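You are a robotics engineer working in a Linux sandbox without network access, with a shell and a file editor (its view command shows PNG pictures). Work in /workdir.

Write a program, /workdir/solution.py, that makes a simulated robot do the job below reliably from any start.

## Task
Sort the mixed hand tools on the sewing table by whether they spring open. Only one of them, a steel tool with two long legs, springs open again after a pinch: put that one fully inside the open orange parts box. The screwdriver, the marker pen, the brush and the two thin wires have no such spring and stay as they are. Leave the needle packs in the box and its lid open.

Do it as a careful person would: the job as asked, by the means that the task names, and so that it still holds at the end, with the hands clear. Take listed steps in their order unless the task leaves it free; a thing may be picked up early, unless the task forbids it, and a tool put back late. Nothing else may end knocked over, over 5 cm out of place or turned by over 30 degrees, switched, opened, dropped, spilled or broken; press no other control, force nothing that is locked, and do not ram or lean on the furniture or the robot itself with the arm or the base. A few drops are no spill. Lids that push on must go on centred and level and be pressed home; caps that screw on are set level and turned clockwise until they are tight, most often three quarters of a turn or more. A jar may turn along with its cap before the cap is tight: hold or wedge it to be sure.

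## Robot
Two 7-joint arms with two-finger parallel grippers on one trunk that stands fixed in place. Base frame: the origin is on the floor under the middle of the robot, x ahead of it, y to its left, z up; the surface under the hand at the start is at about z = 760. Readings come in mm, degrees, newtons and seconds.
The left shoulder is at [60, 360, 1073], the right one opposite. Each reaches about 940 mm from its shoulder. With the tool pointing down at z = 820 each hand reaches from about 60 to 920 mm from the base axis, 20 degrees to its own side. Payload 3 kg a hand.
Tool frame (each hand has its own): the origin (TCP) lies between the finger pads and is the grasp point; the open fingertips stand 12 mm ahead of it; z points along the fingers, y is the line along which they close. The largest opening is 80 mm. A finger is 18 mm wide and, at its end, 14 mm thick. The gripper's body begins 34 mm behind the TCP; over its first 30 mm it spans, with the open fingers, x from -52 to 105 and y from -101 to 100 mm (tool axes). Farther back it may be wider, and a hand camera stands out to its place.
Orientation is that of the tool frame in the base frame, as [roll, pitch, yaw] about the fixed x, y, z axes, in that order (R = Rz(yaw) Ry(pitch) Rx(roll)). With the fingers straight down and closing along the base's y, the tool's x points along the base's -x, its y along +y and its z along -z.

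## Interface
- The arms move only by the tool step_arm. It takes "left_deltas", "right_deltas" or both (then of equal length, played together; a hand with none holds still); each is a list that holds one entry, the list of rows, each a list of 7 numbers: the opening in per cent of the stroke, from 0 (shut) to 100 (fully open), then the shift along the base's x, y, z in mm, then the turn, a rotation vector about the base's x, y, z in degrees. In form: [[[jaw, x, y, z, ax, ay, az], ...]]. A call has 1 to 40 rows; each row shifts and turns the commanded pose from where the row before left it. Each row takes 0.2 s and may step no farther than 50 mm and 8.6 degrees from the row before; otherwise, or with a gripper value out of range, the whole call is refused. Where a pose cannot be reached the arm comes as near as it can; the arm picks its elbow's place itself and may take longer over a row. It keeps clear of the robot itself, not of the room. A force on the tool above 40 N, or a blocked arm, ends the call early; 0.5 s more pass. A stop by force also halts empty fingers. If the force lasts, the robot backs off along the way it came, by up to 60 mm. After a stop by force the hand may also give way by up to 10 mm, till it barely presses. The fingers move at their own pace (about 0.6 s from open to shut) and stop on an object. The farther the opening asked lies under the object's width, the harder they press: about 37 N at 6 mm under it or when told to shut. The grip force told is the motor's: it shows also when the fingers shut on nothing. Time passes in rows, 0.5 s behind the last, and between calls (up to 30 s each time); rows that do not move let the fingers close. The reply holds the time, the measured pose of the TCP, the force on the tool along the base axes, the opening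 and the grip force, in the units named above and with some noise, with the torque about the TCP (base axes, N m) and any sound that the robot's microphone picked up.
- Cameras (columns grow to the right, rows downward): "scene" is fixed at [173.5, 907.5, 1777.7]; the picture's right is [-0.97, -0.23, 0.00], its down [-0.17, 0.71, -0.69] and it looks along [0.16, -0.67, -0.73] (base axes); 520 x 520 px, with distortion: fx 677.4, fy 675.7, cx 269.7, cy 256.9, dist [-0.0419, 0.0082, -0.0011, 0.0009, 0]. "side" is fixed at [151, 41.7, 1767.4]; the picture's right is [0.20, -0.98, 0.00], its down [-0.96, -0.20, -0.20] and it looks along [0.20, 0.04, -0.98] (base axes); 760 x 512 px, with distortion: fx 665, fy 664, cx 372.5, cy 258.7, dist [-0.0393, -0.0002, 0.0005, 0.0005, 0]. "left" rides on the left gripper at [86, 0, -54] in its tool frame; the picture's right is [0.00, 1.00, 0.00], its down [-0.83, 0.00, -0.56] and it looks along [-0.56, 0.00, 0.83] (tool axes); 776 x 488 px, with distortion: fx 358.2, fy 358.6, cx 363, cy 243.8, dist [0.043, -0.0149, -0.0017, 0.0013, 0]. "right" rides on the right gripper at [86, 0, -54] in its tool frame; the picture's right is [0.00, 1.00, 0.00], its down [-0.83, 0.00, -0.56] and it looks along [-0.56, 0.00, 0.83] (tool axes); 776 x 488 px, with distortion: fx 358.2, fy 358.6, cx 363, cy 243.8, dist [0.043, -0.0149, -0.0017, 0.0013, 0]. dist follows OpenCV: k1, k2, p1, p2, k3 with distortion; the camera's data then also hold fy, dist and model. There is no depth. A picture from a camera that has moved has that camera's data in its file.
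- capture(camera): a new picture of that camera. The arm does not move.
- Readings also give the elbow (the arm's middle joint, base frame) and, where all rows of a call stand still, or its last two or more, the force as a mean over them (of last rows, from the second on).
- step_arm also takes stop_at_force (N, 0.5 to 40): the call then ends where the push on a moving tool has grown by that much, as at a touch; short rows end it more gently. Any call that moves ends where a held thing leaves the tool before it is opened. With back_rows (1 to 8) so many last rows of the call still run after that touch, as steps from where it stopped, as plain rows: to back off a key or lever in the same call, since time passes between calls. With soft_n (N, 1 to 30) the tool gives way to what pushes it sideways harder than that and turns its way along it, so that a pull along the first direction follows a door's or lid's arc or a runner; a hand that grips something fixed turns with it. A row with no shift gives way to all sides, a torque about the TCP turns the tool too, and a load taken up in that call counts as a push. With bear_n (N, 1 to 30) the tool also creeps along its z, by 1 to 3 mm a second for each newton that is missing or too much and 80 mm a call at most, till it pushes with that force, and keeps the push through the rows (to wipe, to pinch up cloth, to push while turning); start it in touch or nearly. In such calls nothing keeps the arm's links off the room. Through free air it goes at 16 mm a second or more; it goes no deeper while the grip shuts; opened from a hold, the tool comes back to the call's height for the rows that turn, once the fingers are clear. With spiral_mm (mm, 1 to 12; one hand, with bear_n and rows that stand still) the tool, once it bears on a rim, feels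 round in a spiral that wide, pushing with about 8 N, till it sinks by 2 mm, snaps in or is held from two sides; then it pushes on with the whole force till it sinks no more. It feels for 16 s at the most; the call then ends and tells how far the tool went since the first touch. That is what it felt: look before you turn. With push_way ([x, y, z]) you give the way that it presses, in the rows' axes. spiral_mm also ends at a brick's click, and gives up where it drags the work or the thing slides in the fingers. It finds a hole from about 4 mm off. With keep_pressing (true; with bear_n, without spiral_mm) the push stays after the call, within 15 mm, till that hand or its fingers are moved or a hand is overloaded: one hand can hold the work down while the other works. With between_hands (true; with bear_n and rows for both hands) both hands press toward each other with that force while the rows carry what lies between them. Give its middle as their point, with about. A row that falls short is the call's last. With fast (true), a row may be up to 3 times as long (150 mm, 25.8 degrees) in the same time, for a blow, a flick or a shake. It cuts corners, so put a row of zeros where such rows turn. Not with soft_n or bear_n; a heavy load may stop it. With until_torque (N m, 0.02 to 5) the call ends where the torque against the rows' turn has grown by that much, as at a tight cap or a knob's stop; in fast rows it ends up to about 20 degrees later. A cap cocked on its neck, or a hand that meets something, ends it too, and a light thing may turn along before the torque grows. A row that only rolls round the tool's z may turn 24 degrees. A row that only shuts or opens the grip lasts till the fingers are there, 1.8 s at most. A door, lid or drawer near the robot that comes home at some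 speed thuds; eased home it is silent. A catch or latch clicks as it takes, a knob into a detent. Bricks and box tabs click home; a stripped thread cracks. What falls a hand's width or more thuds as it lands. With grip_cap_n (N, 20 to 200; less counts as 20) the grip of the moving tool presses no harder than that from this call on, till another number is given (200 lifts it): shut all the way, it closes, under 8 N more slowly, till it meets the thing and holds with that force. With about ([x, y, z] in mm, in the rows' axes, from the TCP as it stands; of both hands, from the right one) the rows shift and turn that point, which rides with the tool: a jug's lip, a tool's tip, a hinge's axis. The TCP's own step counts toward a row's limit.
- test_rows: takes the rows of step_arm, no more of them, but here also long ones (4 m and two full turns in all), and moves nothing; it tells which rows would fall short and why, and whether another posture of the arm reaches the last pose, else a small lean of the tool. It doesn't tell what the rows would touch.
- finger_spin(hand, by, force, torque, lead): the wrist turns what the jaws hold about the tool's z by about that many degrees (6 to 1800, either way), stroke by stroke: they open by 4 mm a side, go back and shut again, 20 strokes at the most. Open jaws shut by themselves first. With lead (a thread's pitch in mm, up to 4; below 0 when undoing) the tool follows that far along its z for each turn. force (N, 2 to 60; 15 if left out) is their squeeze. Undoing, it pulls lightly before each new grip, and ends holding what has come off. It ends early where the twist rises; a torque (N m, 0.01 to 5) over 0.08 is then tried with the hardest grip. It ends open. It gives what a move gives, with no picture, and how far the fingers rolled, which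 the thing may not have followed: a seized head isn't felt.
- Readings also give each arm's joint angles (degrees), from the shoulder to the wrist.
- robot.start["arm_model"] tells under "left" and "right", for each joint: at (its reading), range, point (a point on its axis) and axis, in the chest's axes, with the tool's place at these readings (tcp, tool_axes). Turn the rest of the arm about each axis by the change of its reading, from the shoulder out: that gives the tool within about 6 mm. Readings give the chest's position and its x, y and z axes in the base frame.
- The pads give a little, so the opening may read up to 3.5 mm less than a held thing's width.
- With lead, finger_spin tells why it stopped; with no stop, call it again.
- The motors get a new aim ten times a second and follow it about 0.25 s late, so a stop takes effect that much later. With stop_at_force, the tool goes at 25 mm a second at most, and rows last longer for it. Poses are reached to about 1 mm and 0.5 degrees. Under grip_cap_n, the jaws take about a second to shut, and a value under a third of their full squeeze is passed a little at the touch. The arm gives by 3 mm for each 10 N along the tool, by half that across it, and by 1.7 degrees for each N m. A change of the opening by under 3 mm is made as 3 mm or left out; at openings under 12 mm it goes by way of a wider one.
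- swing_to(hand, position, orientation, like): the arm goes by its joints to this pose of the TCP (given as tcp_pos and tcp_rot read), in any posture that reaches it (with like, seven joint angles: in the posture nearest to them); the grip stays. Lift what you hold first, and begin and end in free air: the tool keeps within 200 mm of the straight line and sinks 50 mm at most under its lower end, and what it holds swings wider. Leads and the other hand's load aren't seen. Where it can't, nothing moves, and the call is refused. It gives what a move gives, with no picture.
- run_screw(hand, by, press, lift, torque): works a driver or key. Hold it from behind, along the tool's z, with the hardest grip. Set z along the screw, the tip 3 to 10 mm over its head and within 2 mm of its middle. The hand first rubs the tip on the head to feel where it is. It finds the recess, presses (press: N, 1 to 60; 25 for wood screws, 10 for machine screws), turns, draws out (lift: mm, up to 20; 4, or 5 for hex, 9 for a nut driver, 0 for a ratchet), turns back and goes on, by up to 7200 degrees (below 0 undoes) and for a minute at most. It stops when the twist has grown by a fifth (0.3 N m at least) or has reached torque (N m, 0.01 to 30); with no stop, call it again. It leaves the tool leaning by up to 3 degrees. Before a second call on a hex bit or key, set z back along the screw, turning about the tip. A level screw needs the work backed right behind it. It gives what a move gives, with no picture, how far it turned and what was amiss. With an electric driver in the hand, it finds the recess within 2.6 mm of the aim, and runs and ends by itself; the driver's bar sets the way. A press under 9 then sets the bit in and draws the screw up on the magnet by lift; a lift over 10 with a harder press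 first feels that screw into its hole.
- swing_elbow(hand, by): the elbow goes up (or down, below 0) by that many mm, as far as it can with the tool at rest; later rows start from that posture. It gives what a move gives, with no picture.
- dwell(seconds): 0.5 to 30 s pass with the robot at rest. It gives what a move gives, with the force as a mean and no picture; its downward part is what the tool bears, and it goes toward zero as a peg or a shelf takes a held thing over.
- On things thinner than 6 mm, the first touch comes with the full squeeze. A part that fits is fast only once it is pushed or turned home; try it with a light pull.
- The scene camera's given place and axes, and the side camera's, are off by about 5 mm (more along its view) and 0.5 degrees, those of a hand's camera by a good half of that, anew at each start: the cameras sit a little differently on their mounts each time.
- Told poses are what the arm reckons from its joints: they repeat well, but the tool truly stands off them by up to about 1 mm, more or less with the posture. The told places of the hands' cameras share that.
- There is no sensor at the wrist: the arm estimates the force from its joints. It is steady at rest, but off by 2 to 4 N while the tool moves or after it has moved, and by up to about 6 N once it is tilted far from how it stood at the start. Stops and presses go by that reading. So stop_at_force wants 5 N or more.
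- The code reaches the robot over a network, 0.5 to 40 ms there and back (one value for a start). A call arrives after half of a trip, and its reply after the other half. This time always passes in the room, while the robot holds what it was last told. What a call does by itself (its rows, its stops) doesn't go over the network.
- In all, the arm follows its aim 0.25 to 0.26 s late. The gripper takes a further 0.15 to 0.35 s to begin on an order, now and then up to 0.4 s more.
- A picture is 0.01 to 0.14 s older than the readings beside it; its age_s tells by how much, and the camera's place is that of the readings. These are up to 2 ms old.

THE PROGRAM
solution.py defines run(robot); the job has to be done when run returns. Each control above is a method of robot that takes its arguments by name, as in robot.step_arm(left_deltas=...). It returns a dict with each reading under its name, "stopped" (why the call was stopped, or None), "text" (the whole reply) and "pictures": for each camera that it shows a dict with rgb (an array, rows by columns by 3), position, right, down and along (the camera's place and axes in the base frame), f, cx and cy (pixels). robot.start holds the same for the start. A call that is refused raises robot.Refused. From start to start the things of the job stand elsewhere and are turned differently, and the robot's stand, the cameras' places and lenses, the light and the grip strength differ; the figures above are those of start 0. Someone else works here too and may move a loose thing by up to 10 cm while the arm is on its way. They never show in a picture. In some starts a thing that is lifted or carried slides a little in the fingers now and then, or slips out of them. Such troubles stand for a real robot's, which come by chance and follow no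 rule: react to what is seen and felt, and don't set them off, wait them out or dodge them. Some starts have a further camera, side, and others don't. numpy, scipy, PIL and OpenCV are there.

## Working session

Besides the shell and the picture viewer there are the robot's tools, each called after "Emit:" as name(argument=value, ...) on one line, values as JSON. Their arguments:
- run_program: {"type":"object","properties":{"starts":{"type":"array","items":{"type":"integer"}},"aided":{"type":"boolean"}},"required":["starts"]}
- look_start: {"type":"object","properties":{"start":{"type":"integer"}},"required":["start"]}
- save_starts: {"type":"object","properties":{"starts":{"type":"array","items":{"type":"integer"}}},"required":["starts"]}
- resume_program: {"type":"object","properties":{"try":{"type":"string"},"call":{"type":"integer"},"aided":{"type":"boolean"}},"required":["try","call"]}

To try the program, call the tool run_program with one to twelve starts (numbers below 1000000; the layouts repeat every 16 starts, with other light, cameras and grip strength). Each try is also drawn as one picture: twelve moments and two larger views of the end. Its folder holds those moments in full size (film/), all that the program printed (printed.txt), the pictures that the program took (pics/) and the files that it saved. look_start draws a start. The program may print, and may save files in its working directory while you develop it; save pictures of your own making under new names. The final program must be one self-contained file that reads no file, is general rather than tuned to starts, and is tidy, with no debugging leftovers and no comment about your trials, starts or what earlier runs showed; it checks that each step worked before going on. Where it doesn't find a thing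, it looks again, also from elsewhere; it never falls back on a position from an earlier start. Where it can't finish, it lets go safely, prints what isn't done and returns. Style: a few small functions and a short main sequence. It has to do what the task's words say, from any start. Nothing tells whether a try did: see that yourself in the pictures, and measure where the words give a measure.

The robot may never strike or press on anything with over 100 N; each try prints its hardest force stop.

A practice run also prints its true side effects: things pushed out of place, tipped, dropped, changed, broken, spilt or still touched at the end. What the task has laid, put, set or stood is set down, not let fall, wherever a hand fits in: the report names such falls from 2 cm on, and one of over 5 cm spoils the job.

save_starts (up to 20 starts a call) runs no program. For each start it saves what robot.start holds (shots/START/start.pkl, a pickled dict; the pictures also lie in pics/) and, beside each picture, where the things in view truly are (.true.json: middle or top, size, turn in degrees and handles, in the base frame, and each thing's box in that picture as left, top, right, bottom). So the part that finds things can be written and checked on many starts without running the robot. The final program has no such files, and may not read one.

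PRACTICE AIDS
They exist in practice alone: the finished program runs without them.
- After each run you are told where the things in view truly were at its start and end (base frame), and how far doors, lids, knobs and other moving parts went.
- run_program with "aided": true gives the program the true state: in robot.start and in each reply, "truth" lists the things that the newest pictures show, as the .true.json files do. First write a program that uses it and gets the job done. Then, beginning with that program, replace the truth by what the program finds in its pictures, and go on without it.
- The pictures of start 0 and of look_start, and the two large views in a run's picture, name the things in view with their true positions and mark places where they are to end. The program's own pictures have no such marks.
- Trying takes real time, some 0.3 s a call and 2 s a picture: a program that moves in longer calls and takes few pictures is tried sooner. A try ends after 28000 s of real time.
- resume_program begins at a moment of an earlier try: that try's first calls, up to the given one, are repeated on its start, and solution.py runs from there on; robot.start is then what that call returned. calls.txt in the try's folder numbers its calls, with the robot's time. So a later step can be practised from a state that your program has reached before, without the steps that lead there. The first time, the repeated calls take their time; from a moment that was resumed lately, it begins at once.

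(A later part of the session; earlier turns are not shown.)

View /workdir/v/all_side.jpg

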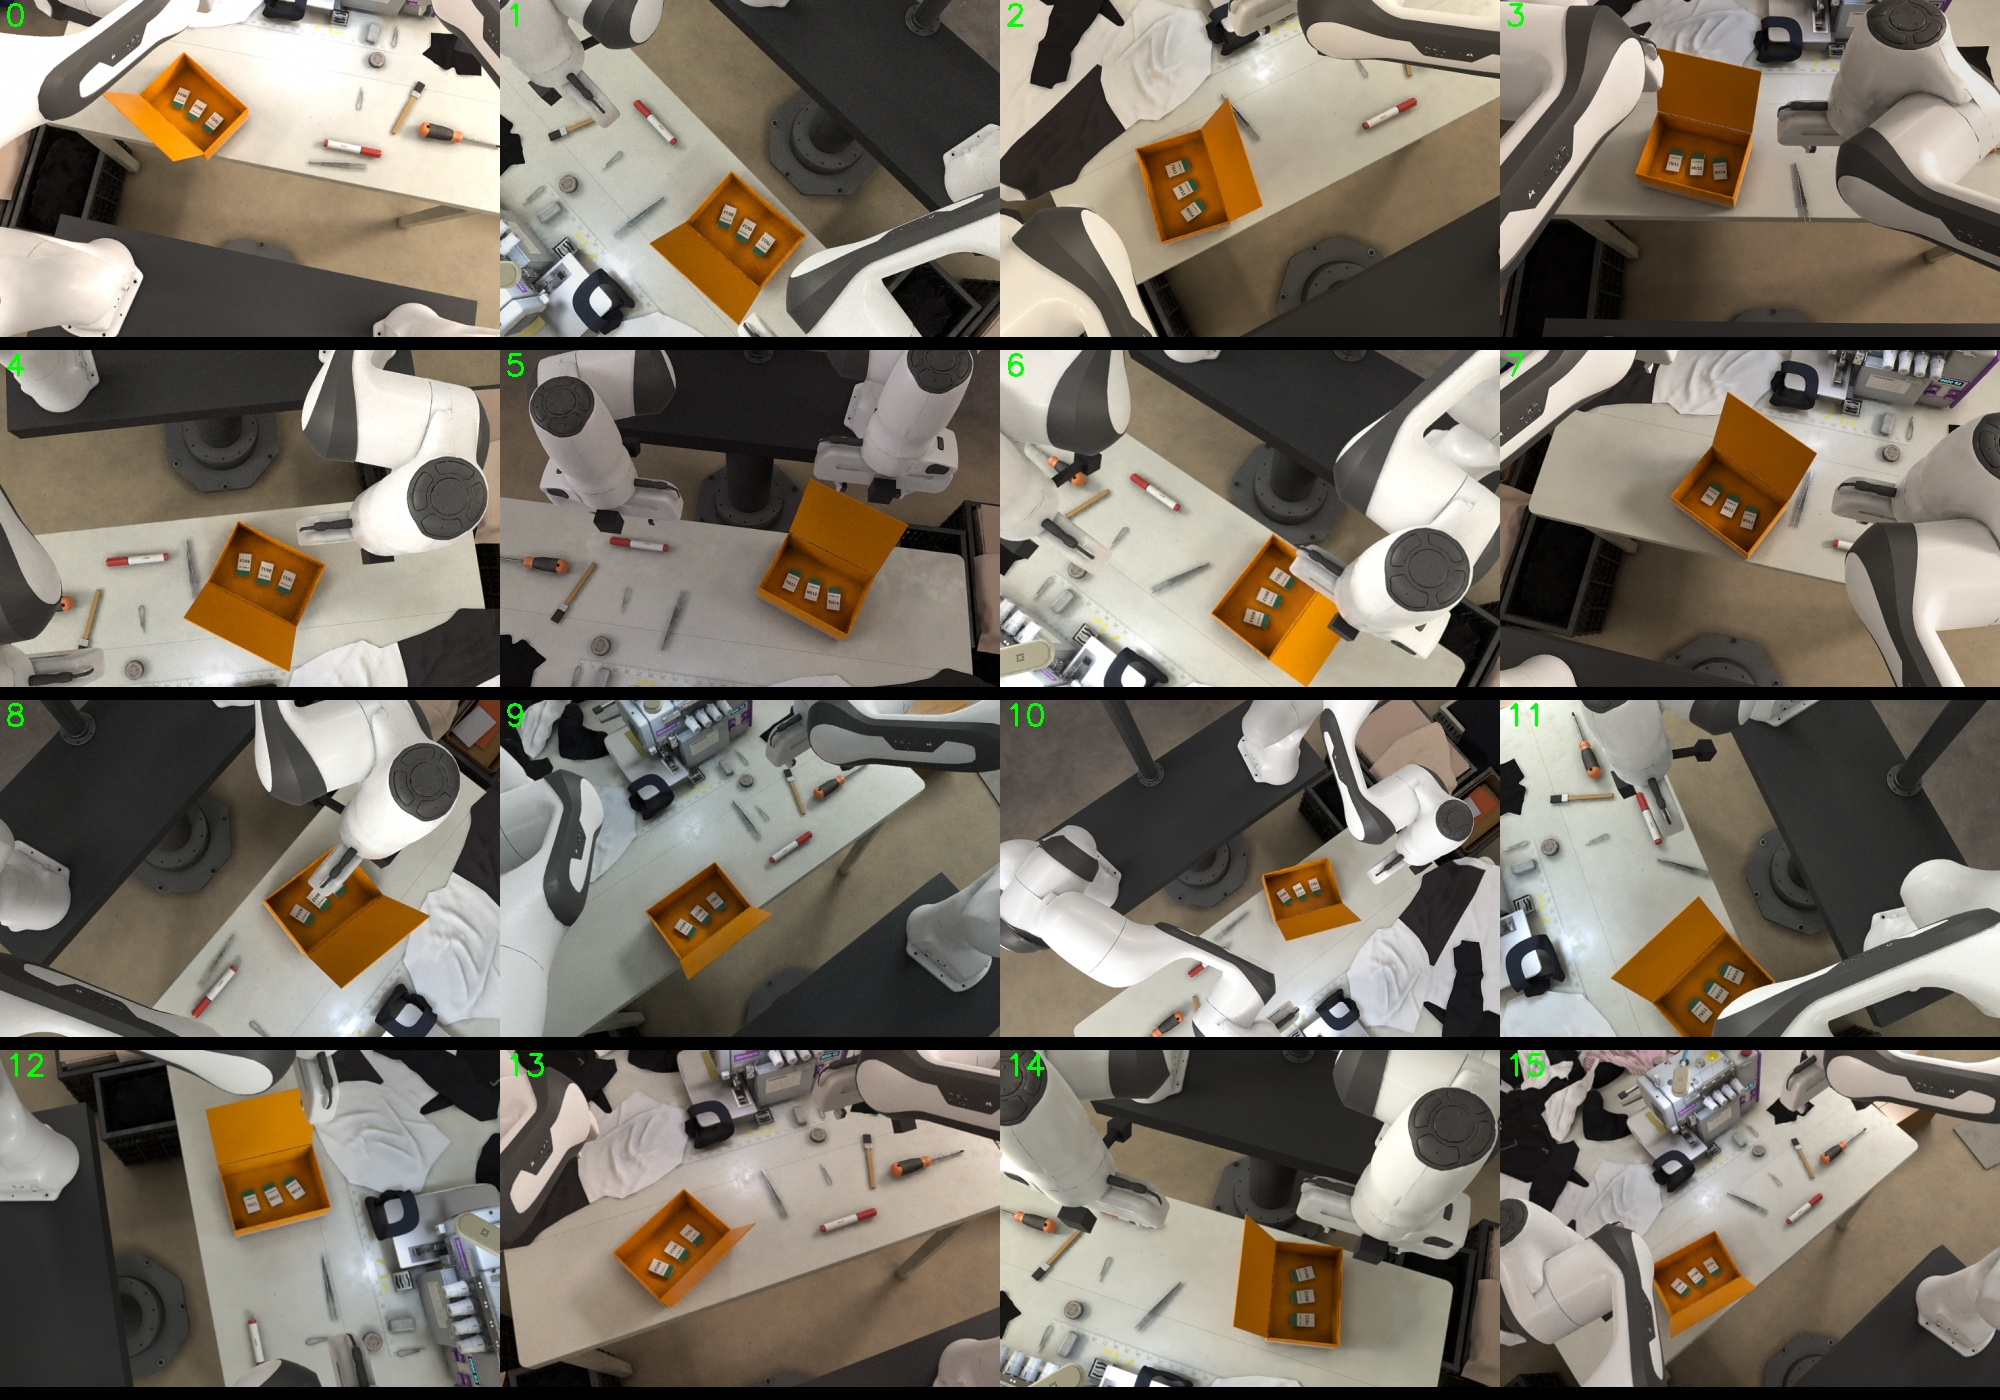

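View /workdir/v/all_scene.jpg

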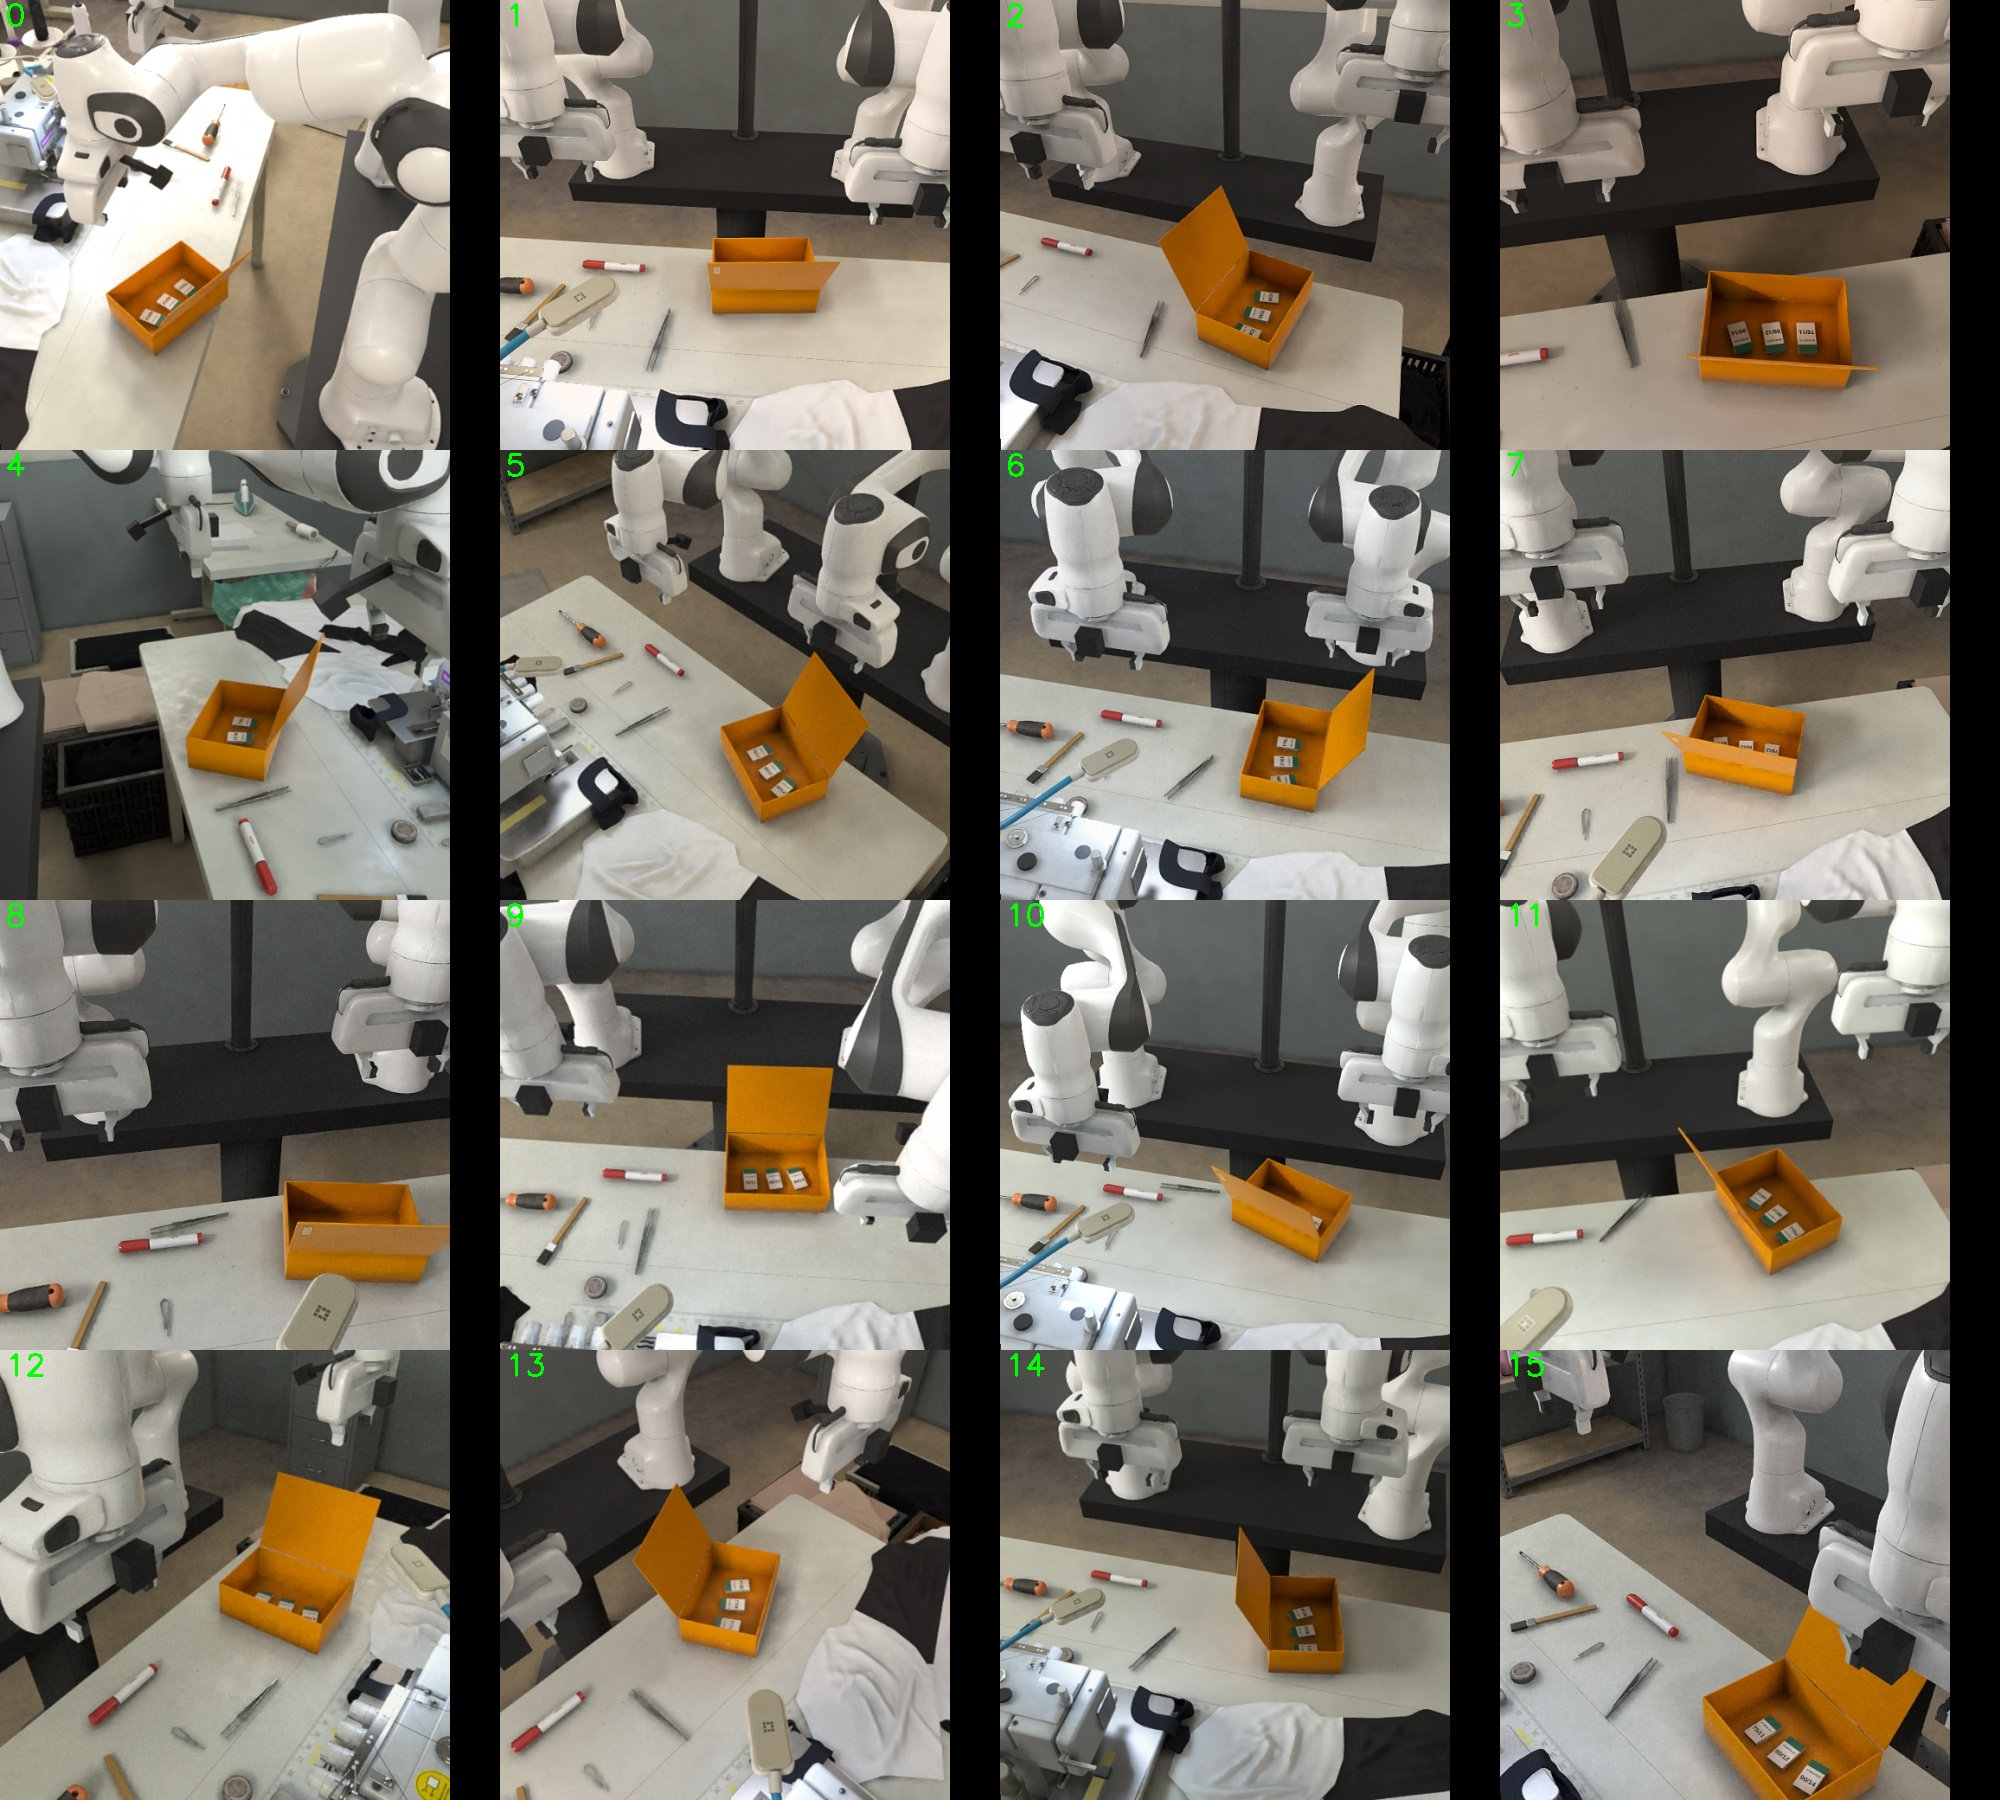

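```bash
cd /workdir; cat > tab2.py <<'E'
import pickle, json, glob, os, sys
import numpy as np
for i in sorted(int(x) for x in os.listdir('shots')):
    th={}
    for f in glob.glob(f'shots/{i}/pics/*.true.json'):
        for t in json.load(open(f))['things']:
            th[t['name']]=t
    print(i,[(n,th[n]['centre'],th[n].get('axis')) for n in ['lamp head','left needle tension knob'] if n in th], [n for n in th if n not in ('tweezers','parts box','machine thread','lower looper tension knob','parts box lid','upper looper tension knob','right needle tension knob','needle magnet','lamp head','left needle tension knob','lamp neck','lamp button','looper cover','minus key')])
E
python3 tab2.py
python3 - <<'E'
import cv2, numpy as np
ims=[]
for i,c,(x,y,w,h) in [(6,'scene',(0,0,260,260)),(12,'scene',(0,130,260,260)),(13,'scene',(260,0,260,260)),(0,'scene',(30,20,260,260)),(4,'scene',(100,0,260,260)),(3,'scene',(260,0,260,260))]:
    im=cv2.imread(f'/workdir/shots/{i}/pics/000_{c}.png')[y:y+h,x:x+w]
    ims.append(cv2.resize(im,None,fx=2,fy=2,interpolation=cv2.INTER_CUBIC))
cv2.imwrite('/workdir/v/a.jpg',np.vstack([np.hstack(ims[:3]),np.hstack(ims[3:])]))
E
```

```text
0 [('lamp head', [802.0, -22.0, 1086.0], [-0.75, 0.66, 0.0]), ('left needle tension knob', [808.0, -99.0, 937.0], [1.0, 0.0, 0.0])] []
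1 [('lamp head', [852.0, -122.0, 1086.0], [-0.75, 0.66, 0.0]), ('left needle tension knob', [858.0, -199.0, 937.0], [1.0, 0.0, 0.0])] ['marker pen', 'threading wire', 'lint brush', 'needle pack', 'elastic roll', 'tweezers arm', 'cross screwdriver']
2 [('left needle tension knob', [808.0, -149.0, 937.0], [1.0, 0.0, 0.0])] ['foot pressure screw', 'needle bar', 'collar', 'tweezers arm', 'oil plug', 'presser foot', 'cloth trimming']
3 [('left needle tension knob', [808.0, -149.0, 937.0], [1.0, 0.0, 0.0])] ['tweezers arm', 'marker pen', 'needle pack', 'threading wire', 'lint brush', 'elastic roll']
4 [('left needle tension knob', [858.0, -149.0, 937.0], [1.0, 0.0, 0.0])] ['needle pack']
5 [('lamp head', [852.0, -72.0, 1086.0], [-0.75, 0.66, 0.0]), ('left needle tension knob', [858.0, -149.0, 937.0], [1.0, 0.0, 0.0])] ['marker pen', 'threading wire', 'tweezers arm', 'needle pack', 'lint brush', 'elastic roll']
6 [('lamp head', [802.0, -22.0, 1086.0], [-0.75, 0.66, 0.0]), ('left needle tension knob', [808.0, -99.0, 937.0], [1.0, 0.0, 0.0])] ['foot pressure screw', 'needle pack', 'oil plug']
7 [('lamp head', [852.0, -122.0, 1086.0], [-0.75, 0.66, 0.0]), ('left needle tension knob', [858.0, -199.0, 937.0], [1.0, 0.0, 0.0])] ['marker pen', 'tweezers arm', 'threading wire', 'needle pack', 'lint brush', 'elastic roll']
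8 [('lamp head', [852.0, -122.0, 1086.0], [-0.75, 0.66, 0.0]), ('left needle tension knob', [858.0, -199.0, 937.0], [1.0, 0.0, 0.0])] ['needle pack', 'lint brush', 'threading wire']
9 [('lamp head', [802.0, -72.0, 1086.0], [-0.75, 0.66, 0.0]), ('left needle tension knob', [808.0, -149.0, 937.0], [1.0, 0.0, 0.0])] ['marker pen', 'threading wire', 'lint brush', 'shirt front piece', 'tweezers arm', 'collar', 'elastic roll', 'cross screwdriver', 'needle pack']
10 [('lamp head', [802.0, -72.0, 1086.0], [-0.75, 0.66, 0.0]), ('left needle tension knob', [808.0, -149.0, 937.0], [1.0, 0.0, 0.0])] ['oil plug', 'needle bar', 'foot pressure screw']
11 [('lamp head', [802.0, -22.0, 1086.0], [-0.75, 0.66, 0.0]), ('left needle tension knob', [808.0, -99.0, 937.0], [1.0, 0.0, 0.0])] ['tweezers arm', 'marker pen', 'threading wire', 'needle pack', 'lint brush', 'elastic roll']
12 [('lamp head', [802.0, -22.0, 1086.0], [-0.75, 0.66, 0.0]), ('left needle tension knob', [808.0, -99.0, 937.0], [1.0, 0.0, 0.0])] ['lint brush', 'threading wire', 'marker pen', 'elastic roll', 'cross screwdriver', 'tweezers arm']
13 [('lamp head', [802.0, -122.0, 1086.0], [-0.75, 0.66, 0.0]), ('left needle tension knob', [808.0, -199.0, 937.0], [1.0, 0.0, 0.0])] ['threading wire', 'marker pen', 'lint brush', 'tweezers arm', 'needle pack', 'elastic roll']
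14 [('lamp head', [802.0, -122.0, 1086.0], [-0.75, 0.66, 0.0]), ('left needle tension knob', [808.0, -199.0, 937.0], [1.0, 0.0, 0.0])] ['needle pack', 'foot pressure screw', 'tweezers arm', 'needle bar', 'threading wire']
15 [('lamp head', [852.0, -122.0, 1086.0], [-0.75, 0.66, 0.0]), ('left needle tension knob', [858.0, -199.0, 937.0], [1.0, 0.0, 0.0])] ['needle pack', 'marker pen']
16 [('lamp head', [802.0, -22.0, 1086.0], [-0.75, 0.66, 0.0]), ('left needle tension knob', [808.0, -99.0, 937.0], [1.0, 0.0, 0.0])] ['needle pack', 'oil plug']
17 [('lamp head', [852.0, -122.0, 1086.0], [-0.75, 0.66, 0.0]), ('left needle tension knob', [858.0, -199.0, 937.0], [1.0, 0.0, 0.0])] ['needle pack', 'marker pen', 'threading wire', 'tweezers arm']
18 [('lamp head', [802.0, -72.0, 1086.0], [-0.75, 0.66, 0.0]), ('left needle tension knob', [808.0, -149.0, 937.0], [1.0, 0.0, 0.0])] ['needle pack', 'foot pressure screw', 'oil plug', 'needle bar']
19 [('left needle tension knob', [808.0, -149.0, 937.0], [1.0, 0.0, 0.0])] ['needle bar', 'needle pack', 'elastic roll', 'cloth trimming', 'threading wire']
```

View /workdir/v/a.jpg

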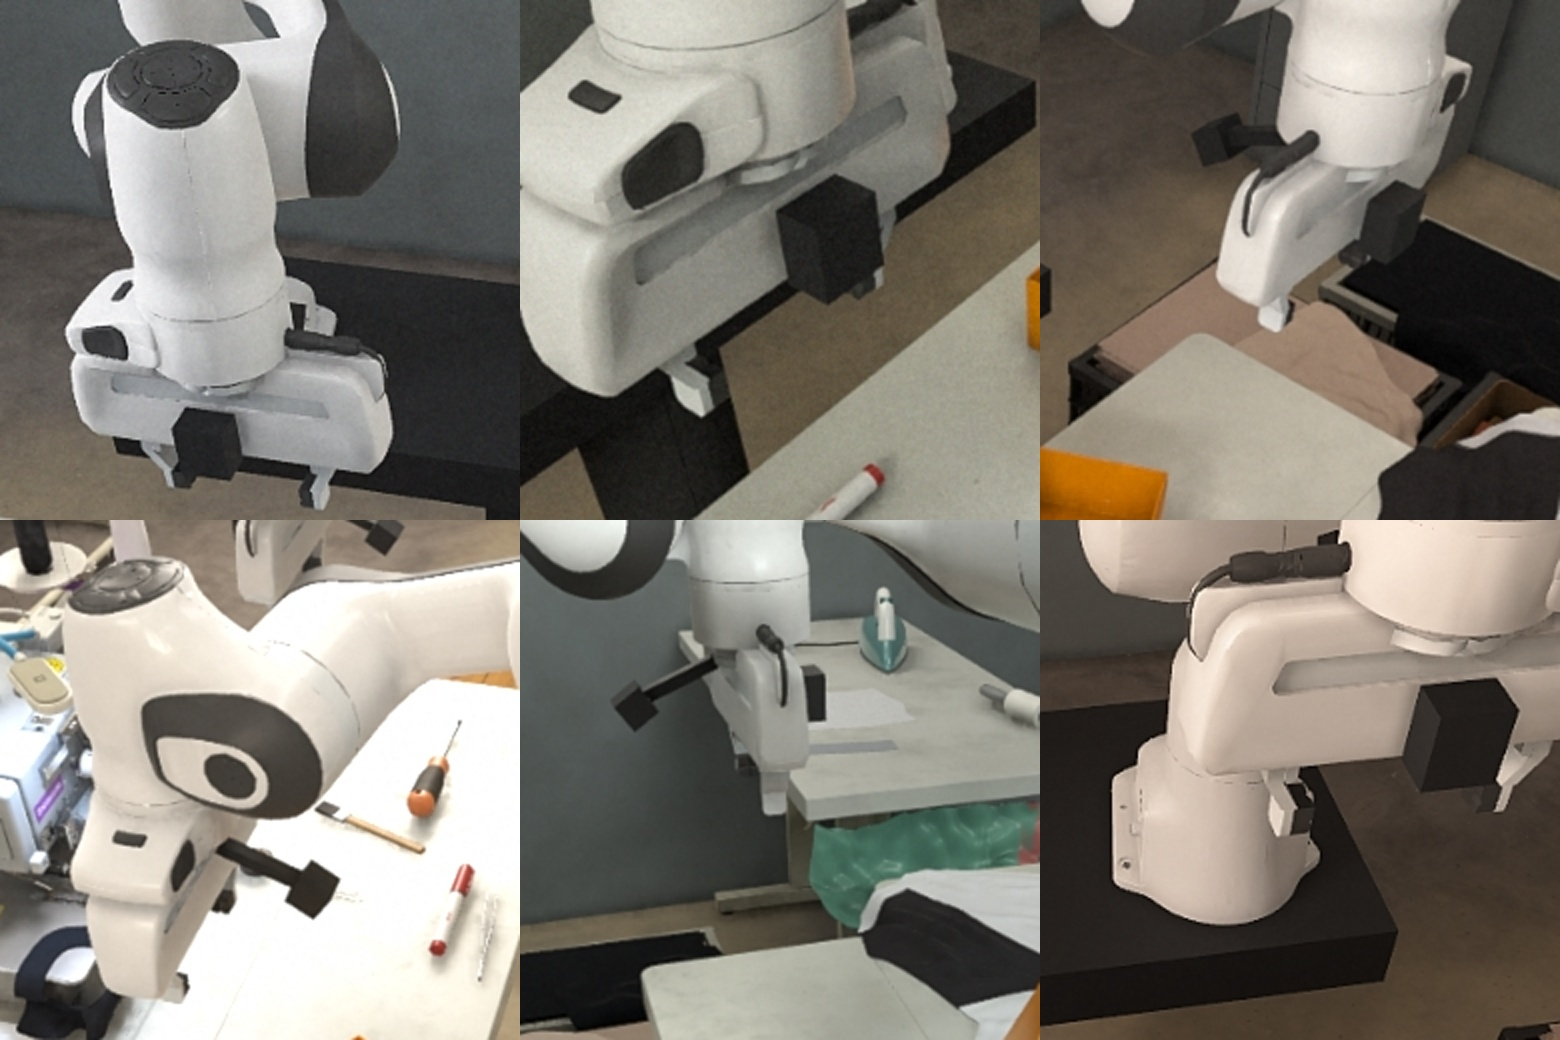

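```bash
cd /workdir; python3 - <<'E'
import json,glob
for i in [1,9,3,12]:
    seen=set()
    for f in glob.glob(f'shots/{i}/pics/*.true.json'):
        for t in json.load(open(f))['things']:
            k=(t['name'],tuple(t['centre']))
            if k in seen or 'knob' in k[0] or 'thread' ==k[0][-6:]: continue
            seen.add(k); t.pop('box',None)
            if i==1 or k[0] in ('marker pen','tweezers','tweezers arm','needle pack','parts box','threading wire'): print(i,t)
E
cat > solution.py <<'E'
import numpy as np, pickle, time
from scipy.spatial.transform import Rotation as Rot
DOWN=np.diag([-1.,1,-1])
def pose(r,h): return np.array(r[h+'_tcp_pos']), Rot.from_euler('xyz',r[h+'_tcp_rot'],degrees=True).as_matrix()
def rz(a): return Rot.from_euler('z',a,degrees=True).as_matrix()
def ry(a): return Rot.from_euler('y',a,degrees=True).as_matrix()
def rx(a): return Rot.from_euler('x',a,degrees=True).as_matrix()
class B:
    def __init__(s,robot): s.robot=robot; s.r=robot.start; s.log=[]
    def move(s,h,p,R,jaw=100,**kw):
        p0,R0=pose(s.r,h); d=np.array(p)-p0; w=Rot.from_matrix(R@R0.T).as_rotvec(degrees=True)
        n=int(max(1,np.ceil(np.linalg.norm(d)/35),np.ceil(np.linalg.norm(w)/8)))
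        rows=[[jaw,*(d/n),*(w/n)]]*n+[[jaw,0,0,0,0,0,0]]*2
        s.r=s.robot.step_arm(**{h+'_deltas':[[list(map(float,x)) for x in rows]]},**kw)
        print(h,np.round(p),s.r[h+'_tcp_pos'],s.r[h+'_tcp_rot'],s.r['stopped'],list(s.r['pictures']),s.r[h+'_joint angles'],s.r[h+'_grip_width'])
        return s.r
    def cap(s,c,tag=''):
        r=s.robot.capture(camera=c); p=dict(r['pictures'][c]); s.log.append((tag,c,p,{k:v for k,v in s.r.items() if k!='pictures'}))
        return r
def run(robot):
    b=B(robot)
    r=b.move('right',[450,-130,1100],DOWN)
    print(r['text']); print({k:type(v) for k,v in r.items()})
    r=b.cap('right','survey'); print(r['text']); print(list(r))
    t=robot.test_rows(right_deltas=[[[100,600,600,-200,0,0,0]]]); print(t)
    t=robot.test_rows(right_deltas=[[[100,0,0,-200,0,0,0]]]); print(t)
    # look at own hand with the other camera
    b.move('right',[480,-130,1100],DOWN@rz(0),jaw=15)
    b.move('left',[480,190,1080],rz(-90)@ry(-50)@DOWN)
    b.cap('left','hand0')
    b.move('right',[480,-130,1100],rz(45)@DOWN,jaw=15); b.cap('left','hand45')
    b.move('right',[480,-130,1100],rz(90)@DOWN,jaw=15); b.cap('left','hand90')
    b.move('right',[480,-130,1100],rz(-90)@DOWN@rz(1),jaw=15); b.cap('left','hand-90')
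    b.move('left',[500,330,1150],DOWN)
    tw=[t for t in robot.start['truth'] if t['name']=='tweezers'][0]
    c=np.array(tw['centre']); R=rz(tw['yaw'])@DOWN
    for h in (200,120,60,30):
        b.move('right',c+[0,0,h],R,jaw=40); b.cap('right',f'tw{h}')
    pickle.dump(b.log,open('log.pkl','wb'))
E
```

```text
1 {'name': 'tweezers', 'centre': [672.0, -110.0, 764.0], 'size': [137.0, 7.0, 8.0], 'yaw': -4.0, 'tilt': 0, 'foot_top_z': [760.0, 768.0]}
1 {'name': 'parts box', 'centre': [523.0, 73.0, 796.0], 'size': [205.0, 145.0, 72.0], 'yaw': -85.0, 'tilt': 0, 'foot_top_z': [760.0, 832.0]}
1 {'name': 'parts box lid', 'centre': [627.0, 82.0, 901.0], 'handles': [[662.0, 35.0, 967.0]], 'moves': 'turns', 'axis': [-0.09, 1.0, 0.0], 'pivot': [595.0, 79.0, 833.0], 'now': 115.0, 'shut_open': [0.0, 115.0]}
1 {'name': 'marker pen', 'centre': [500.0, -250.0, 769.0], 'size': [135.0, 20.0, 18.0], 'yaw': -90.0, 'tilt': 0, 'foot_top_z': [760.0, 778.0]}
1 {'name': 'threading wire', 'centre': [631.0, -252.0, 762.0], 'size': [18.0, 63.0, 6.0], 'yaw': -90.0, 'tilt': 0, 'foot_top_z': [759.0, 765.0]}
1 {'name': 'lamp head', 'centre': [852.0, -122.0, 1086.0], 'moves': 'turns', 'axis': [-0.75, 0.66, 0.0], 'pivot': [892.0, -159.0, 1085.0], 'now': 0.0, 'shut_open': [-50.0, 50.0]}
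1 {'name': 'lint brush', 'centre': [630.0, -367.0, 763.0], 'size': [153.0, 20.0, 7.0], 'yaw': -20.0, 'tilt': 0, 'foot_top_z': [760.0, 767.0]}
1 {'name': 'needle pack', 'centre': [515.0, 122.0, 767.0], 'size': [28.0, 50.0, 7.0], 'yaw': -81.0, 'tilt': 0, 'foot_top_z': [764.0, 771.0]}
1 {'name': 'elastic roll', 'centre': [738.0, -276.0, 766.0], 'size': [40.0, 40.0, 12.0], 'yaw': -90.0, 'tilt': 0, 'foot_top_z': [760.0, 772.0]}
1 {'name': 'tweezers arm', 'centre': [669.0, -115.0, 764.0], 'moves': 'turns', 'axis': [0.0, 0.0, 1.0], 'pivot': [615.0, -108.0, 763.0], 'now': -0.0, 'shut_open': [0.0, 4.0]}
1 {'name': 'needle pack', 'centre': [523.0, 73.0, 767.0], 'size': [28.0, 50.0, 7.0], 'yaw': -73.0, 'tilt': 0, 'foot_top_z': [764.0, 771.0]}
1 {'name': 'cross screwdriver', 'centre': [580.0, -500.0, 775.0], 'size': [204.0, 34.0, 31.0], 'yaw': -90.0, 'tilt': 0, 'foot_top_z': [760.0, 791.0], 'handles': [[580.0, -444.0, 775.0]]}
9 {'name': 'tweezers', 'centre': [589.0, -157.0, 764.0], 'size': [137.0, 7.0, 8.0], 'yaw': 176.0, 'tilt': 0, 'foot_top_z': [760.0, 768.0]}
9 {'name': 'parts box', 'centre': [438.0, 96.0, 796.0], 'size': [205.0, 145.0, 72.0], 'yaw': 92.0, 'tilt': 0, 'foot_top_z': [760.0, 832.0]}
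9 {'name': 'marker pen', 'centre': [450.0, -200.0, 769.0], 'size': [135.0, 20.0, 18.0], 'yaw': -90.0, 'tilt': 0, 'foot_top_z': [760.0, 778.0]}
9 {'name': 'threading wire', 'centre': [581.0, -202.0, 762.0], 'size': [18.0, 63.0, 6.0], 'yaw': -90.0, 'tilt': 0, 'foot_top_z': [759.0, 765.0]}
9 {'name': 'tweezers arm', 'centre': [592.0, -151.0, 764.0], 'moves': 'turns', 'axis': [0.0, 0.0, 1.0], 'pivot': [646.0, -158.0, 763.0], 'now': -0.0, 'shut_open': [0.0, 4.0]}
9 {'name': 'needle pack', 'centre': [433.0, 146.0, 767.0], 'size': [28.0, 50.0, 7.0], 'yaw': 112.0, 'tilt': 0, 'foot_top_z': [764.0, 771.0]}
3 {'name': 'tweezers', 'centre': [425.0, -23.0, 764.0], 'size': [137.0, 7.0, 8.0], 'yaw': -171.0, 'tilt': 0, 'foot_top_z': [760.0, 768.0]}
3 {'name': 'parts box', 'centre': [483.0, 203.0, 796.0], 'size': [205.0, 145.0, 72.0], 'yaw': -104.0, 'tilt': 0, 'foot_top_z': [760.0, 832.0]}
3 {'name': 'tweezers arm', 'centre': [426.0, -17.0, 764.0], 'moves': 'turns', 'axis': [0.0, 0.0, 1.0], 'pivot': [480.0, -12.0, 763.0], 'now': -0.0, 'shut_open': [0.0, 4.0]}
3 {'name': 'marker pen', 'centre': [450.0, -200.0, 769.0], 'size': [135.0, 20.0, 18.0], 'yaw': -90.0, 'tilt': 0, 'foot_top_z': [760.0, 778.0]}
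3 {'name': 'needle pack', 'centre': [474.0, 154.0, 767.0], 'size': [28.0, 50.0, 7.0], 'yaw': -84.0, 'tilt': 0, 'foot_top_z': [764.0, 771.0]}
3 {'name': 'threading wire', 'centre': [581.0, -202.0, 762.0], 'size': [18.0, 63.0, 6.0], 'yaw': -90.0, 'tilt': 0, 'foot_top_z': [759.0, 765.0]}
3 {'name': 'needle pack', 'centre': [492.0, 252.0, 767.0], 'size': [28.0, 50.0, 7.0], 'yaw': -100.0, 'tilt': 0, 'foot_top_z': [764.0, 771.0]}
3 {'name': 'needle pack', 'centre': [483.0, 203.0, 767.0], 'size': [28.0, 50.0, 7.0], 'yaw': -92.0, 'tilt': 0, 'foot_top_z': [764.0, 771.0]}
12 {'name': 'tweezers', 'centre': [628.0, -51.0, 764.0], 'size': [137.0, 7.0, 8.0], 'yaw': -93.0, 'tilt': 0, 'foot_top_z': [760.0, 768.0]}
12 {'name': 'parts box', 'centre': [550.0, 174.0, 796.0], 'size': [205.0, 145.0, 72.0], 'yaw': 3.0, 'tilt': 0, 'foot_top_z': [760.0, 832.0]}
12 {'name': 'threading wire', 'centre': [581.0, -152.0, 762.0], 'size': [18.0, 63.0, 6.0], 'yaw': -90.0, 'tilt': 0, 'foot_top_z': [759.0, 765.0]}
12 {'name': 'marker pen', 'centre': [450.0, -150.0, 769.0], 'size': [135.0, 20.0, 18.0], 'yaw': -90.0, 'tilt': 0, 'foot_top_z': [760.0, 778.0]}
12 {'name': 'tweezers arm', 'centre': [622.0, -48.0, 764.0], 'moves': 'turns', 'axis': [0.0, 0.0, 1.0], 'pivot': [629.0, 6.0, 763.0], 'now': -0.0, 'shut_open': [0.0, 4.0]}
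```

Emit:
run_program(starts=[0], aided=true)

```text
start 0: the program ran to its end; ended at 27 s after 22 calls; force stops 0; side effects: none; picture: runs/002_start0/film.png
truly, at the start (base frame, mm): tweezers middle [409.0, -123.0, 764.0], turned -83.0 degrees; parts box middle [468.0, 230.0, 796.0], turned 59.0 degrees; machine thread middle [858.0, -285.0, 1065.0]; lower looper tension knob middle [808.0, -195.0, 937.0], turned to 0.0 degrees (shut -120.0, open 120.0); parts box lid middle [379.0, 284.0, 901.0], turned to 115.0 degrees (shut 0.0, open 115.0); upper looper tension knob middle [808.0, -163.0, 937.0], turned to 0.0 degrees (shut -120.0, open 120.0); right needle tension knob middle [808.0, -131.0, 937.0], turned to 0.0 degrees (shut -120.0, open 120.0); needle magnet middle [854.0, -265.0, 988.0], turned -70.0 degrees; lamp head middle [802.0, -22.0, 1086.0], turned to 0.0 degrees (shut -50.0, open 50.0); left needle tension knob middle [808.0, -99.0, 937.0], turned to 0.0 degrees (shut -120.0, open 120.0); machine thread middle [892.0, -257.0, 1065.0]; lamp neck middle [897.0, -132.0, 1052.0], turned to 0.0 degrees (shut -25.0, open 70.0); machine thread middle [930.0, -197.0, 1075.0]; lamp button middle [917.0, -253.0, 1009.0], slid to -0.0 (shut 0.0, open 2.0); looper cover middle [817.0, -134.0, 845.0], turned to -0.0 degrees (shut 0.0, open 80.0); minus key middle [830.0, -230.0, 840.0], slid to -0.0 (shut 0.0, open 2.0)
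truly, at the end (base frame, mm): tweezers middle [392.0, -172.0, 764.0], turned -74.0 degrees; parts box middle [468.0, 230.0, 796.0], turned 59.0 degrees; marker pen middle [450.0, -150.0, 769.0], turned -90.0 degrees; tweezers arm middle [386.0, -171.0, 764.0], turned to -0.0 degrees (shut 0.0, open 4.0); threading wire middle [581.0, -152.0, 762.0], turned -90.0 degrees; lint brush middle [580.0, -267.0, 763.0], turned -20.0 degrees; parts box lid middle [379.0, 284.0, 901.0], turned to 115.0 degrees (shut 0.0, open 115.0); elastic roll middle [688.0, -176.0, 766.0], turned -90.0 degrees; cross screwdriver middle [530.0, -400.0, 775.0], turned -90.0 degrees; needle pack middle [445.0, 185.0, 767.0], turned 63.0 degrees; taped pin magnet middle [758.0, -155.0, 768.0], turned -96.0 degrees; needle pack middle [468.0, 230.0, 767.0], turned 71.0 degrees; threading wire middle [763.0, -214.0, 762.0], turned -92.0 degrees; cloth trimming middle [772.0, -68.0, 766.0]; cloth trimming middle [780.0, -68.0, 766.0]; trimmings tray middle [784.0, -68.0, 766.0], turned -90.0 degrees
truly, parts that move: lower looper tension knob turns from -120 (shut) to 120 (open) degrees: 0 at the start, 0 to 0 on the way, 0 at the end; parts box lid turns from 0 (shut) to 115 (open) degrees: 115 at the start, 115 to 115 on the way, 115 at the end; upper looper tension knob turns from -120 (shut) to 120 (open) degrees: 0 at the start, 0 to 0 on the way, 0 at the end; right needle tension knob turns from -120 (shut) to 120 (open) degrees: 0 at the start, 0 to 0 on the way, 0 at the end; lamp head turns from -50 (shut) to 50 (open) degrees: 0 at the start, 0 to 0 on the way, 0 at the end; left needle tension knob turns from -120 (shut) to 120 (open) degrees: 0 at the start, 0 to 0 on the way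, 0 at the end; lamp neck turns from -25 (shut) to 70 (open) degrees: 0 at the start, 0 to 0 on the way, 0 at the end; lamp button slides from 0 (shut) to 2 (open) mm: -0 at the start, -0 to -0 on the way, -0 at the end
50.0]}, {'name': 'lint brush', 'centre': [580.0, -267.0, 763.0], 'size': [153.0, 20.0, 7.0], 'yaw': -20.0, 'tilt': 0, 'foot_top_z': [760.0, 767.0]}, {'name': 'right needle tension knob', 'centre': [808.0, -131.0, 937.0], 'handles': [[799.0, -131.0, 937.0]], 'moves': 'turns', 'axis': [1.0, 0.0, 0.0], 'pivot': [810.0, -131.0, 937.0], 'now': 0.0, 'shut_open': [-120.0, 120.0]}, {'name': 'left needle tension knob', 'centre': [808.0, -99.0, 937.0], 'handles': [[799.0, -99.0, 937.0]], 'moves': 'turns', 'axis': [1.0, 0.0, 0.0], 'pivot': [810.0, -99.0, 937.0], 'now': 0.0, 'shut_open': [-120.0, 120.0]}, {'name': 'upper looper tension knob', 'centre': [808.0, -163.0, 937.0], 'handles': [[799.0, -163.0, 937.0]], 'moves': 'turns', 'axis': [1.0, 0.0, 0.0], 'pivot': [810.0, -163.0, 937.0], 'now': 0.0, 'shut_open': [-120.0, 120.0]}, {'name': 'lower looper tension knob', 'centre': [808.0, -195.0, 937.0], 'handles': [[799.0, -195.0, 937.0]], 'moves': 'turns', 'axis': [1.0, 0.0, 0.0], 'pivot': [810.0, -195.0, 937.0], 'now': 0.0, 'shut_open': [-120.0, 120.0]}, {'name': 'elastic roll', 'centre': [688.0, -176.0, 766.0], 'size': [40.0, 40.0, 12.0], 'yaw': -90.0, 'tilt': 0, 'foot_top_z': [760.0, 772.0]}], 'pictures': {}}
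right [ 480 -130 1100] [480.6, -130.4, 1100.1] [-180.0, 0.1, 179.9] None [] [15.6, -13.3, 12.3, 128.7, 3.1, 64.3, 26.2] 11.5
left [ 480  190 1080] [480.1, 190.8, 1079.8] [-180.0, 50.1, 90.2] None [] [36.0, -20.5, -27.7, 144.4, 50.3, 56.5, -110.8] 79.9
right [ 480 -130 1100] [480.6, -130.8, 1099.6] [179.9, 0.0, -135.1] None [] [19.8, -13.1, 8.2, 128.7, 2.2, 64.3, -18.0] 11.5
right [ 480 -130 1100] [479.9, -129.8, 1100.7] [179.9, 0.0, -89.7] None [] [24.1, -13.0, 4.3, 128.6, 1.2, 64.5, -62.5] 11.5
right [ 480 -130 1100] [479.5, -129.7, 1100.3] [-179.6, -0.2, 88.9] None [] [109.9, -43.8, -66.9, 125.8, -40.1, 78.3, -208.7] 11.5
left [ 500  330 1150] [499.3, 329.5, 1149.6] [-180.0, 0.0, 179.9] None [] [-0.7, -21.4, 4.1, 129.5, 1.6, 71.9, 2.5] 79.9
right [ 409. -123.  964.] [409.0, -123.4, 964.2] [179.9, 0.2, 97.0] None [] [112.9, -52.9, -76.5, 145.0, -57.5, 67.3, -201.4] 31.5
right [ 409. -123.  884.] [409.2, -123.0, 884.2] [-179.9, -0.2, 97.0] None [] [120.3, -51.4, -91.6, 146.4, -67.1, 57.6, -197.6] 31.5
right [ 409. -123.  824.] [408.5, -123.3, 823.5] [179.8, -0.1, 97.0] None [] [128.5, -51.9, -104.4, 145.2, -76.1, 51.7, -193.1] 31.5
right [ 409. -123.  794.] [409.9, -123.1, 793.9] [-179.7, 0.0, 97.0] None [] [132.6, -53.9, -110.2, 143.4, -80.1, 50.3, -191.3] 31.5
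```

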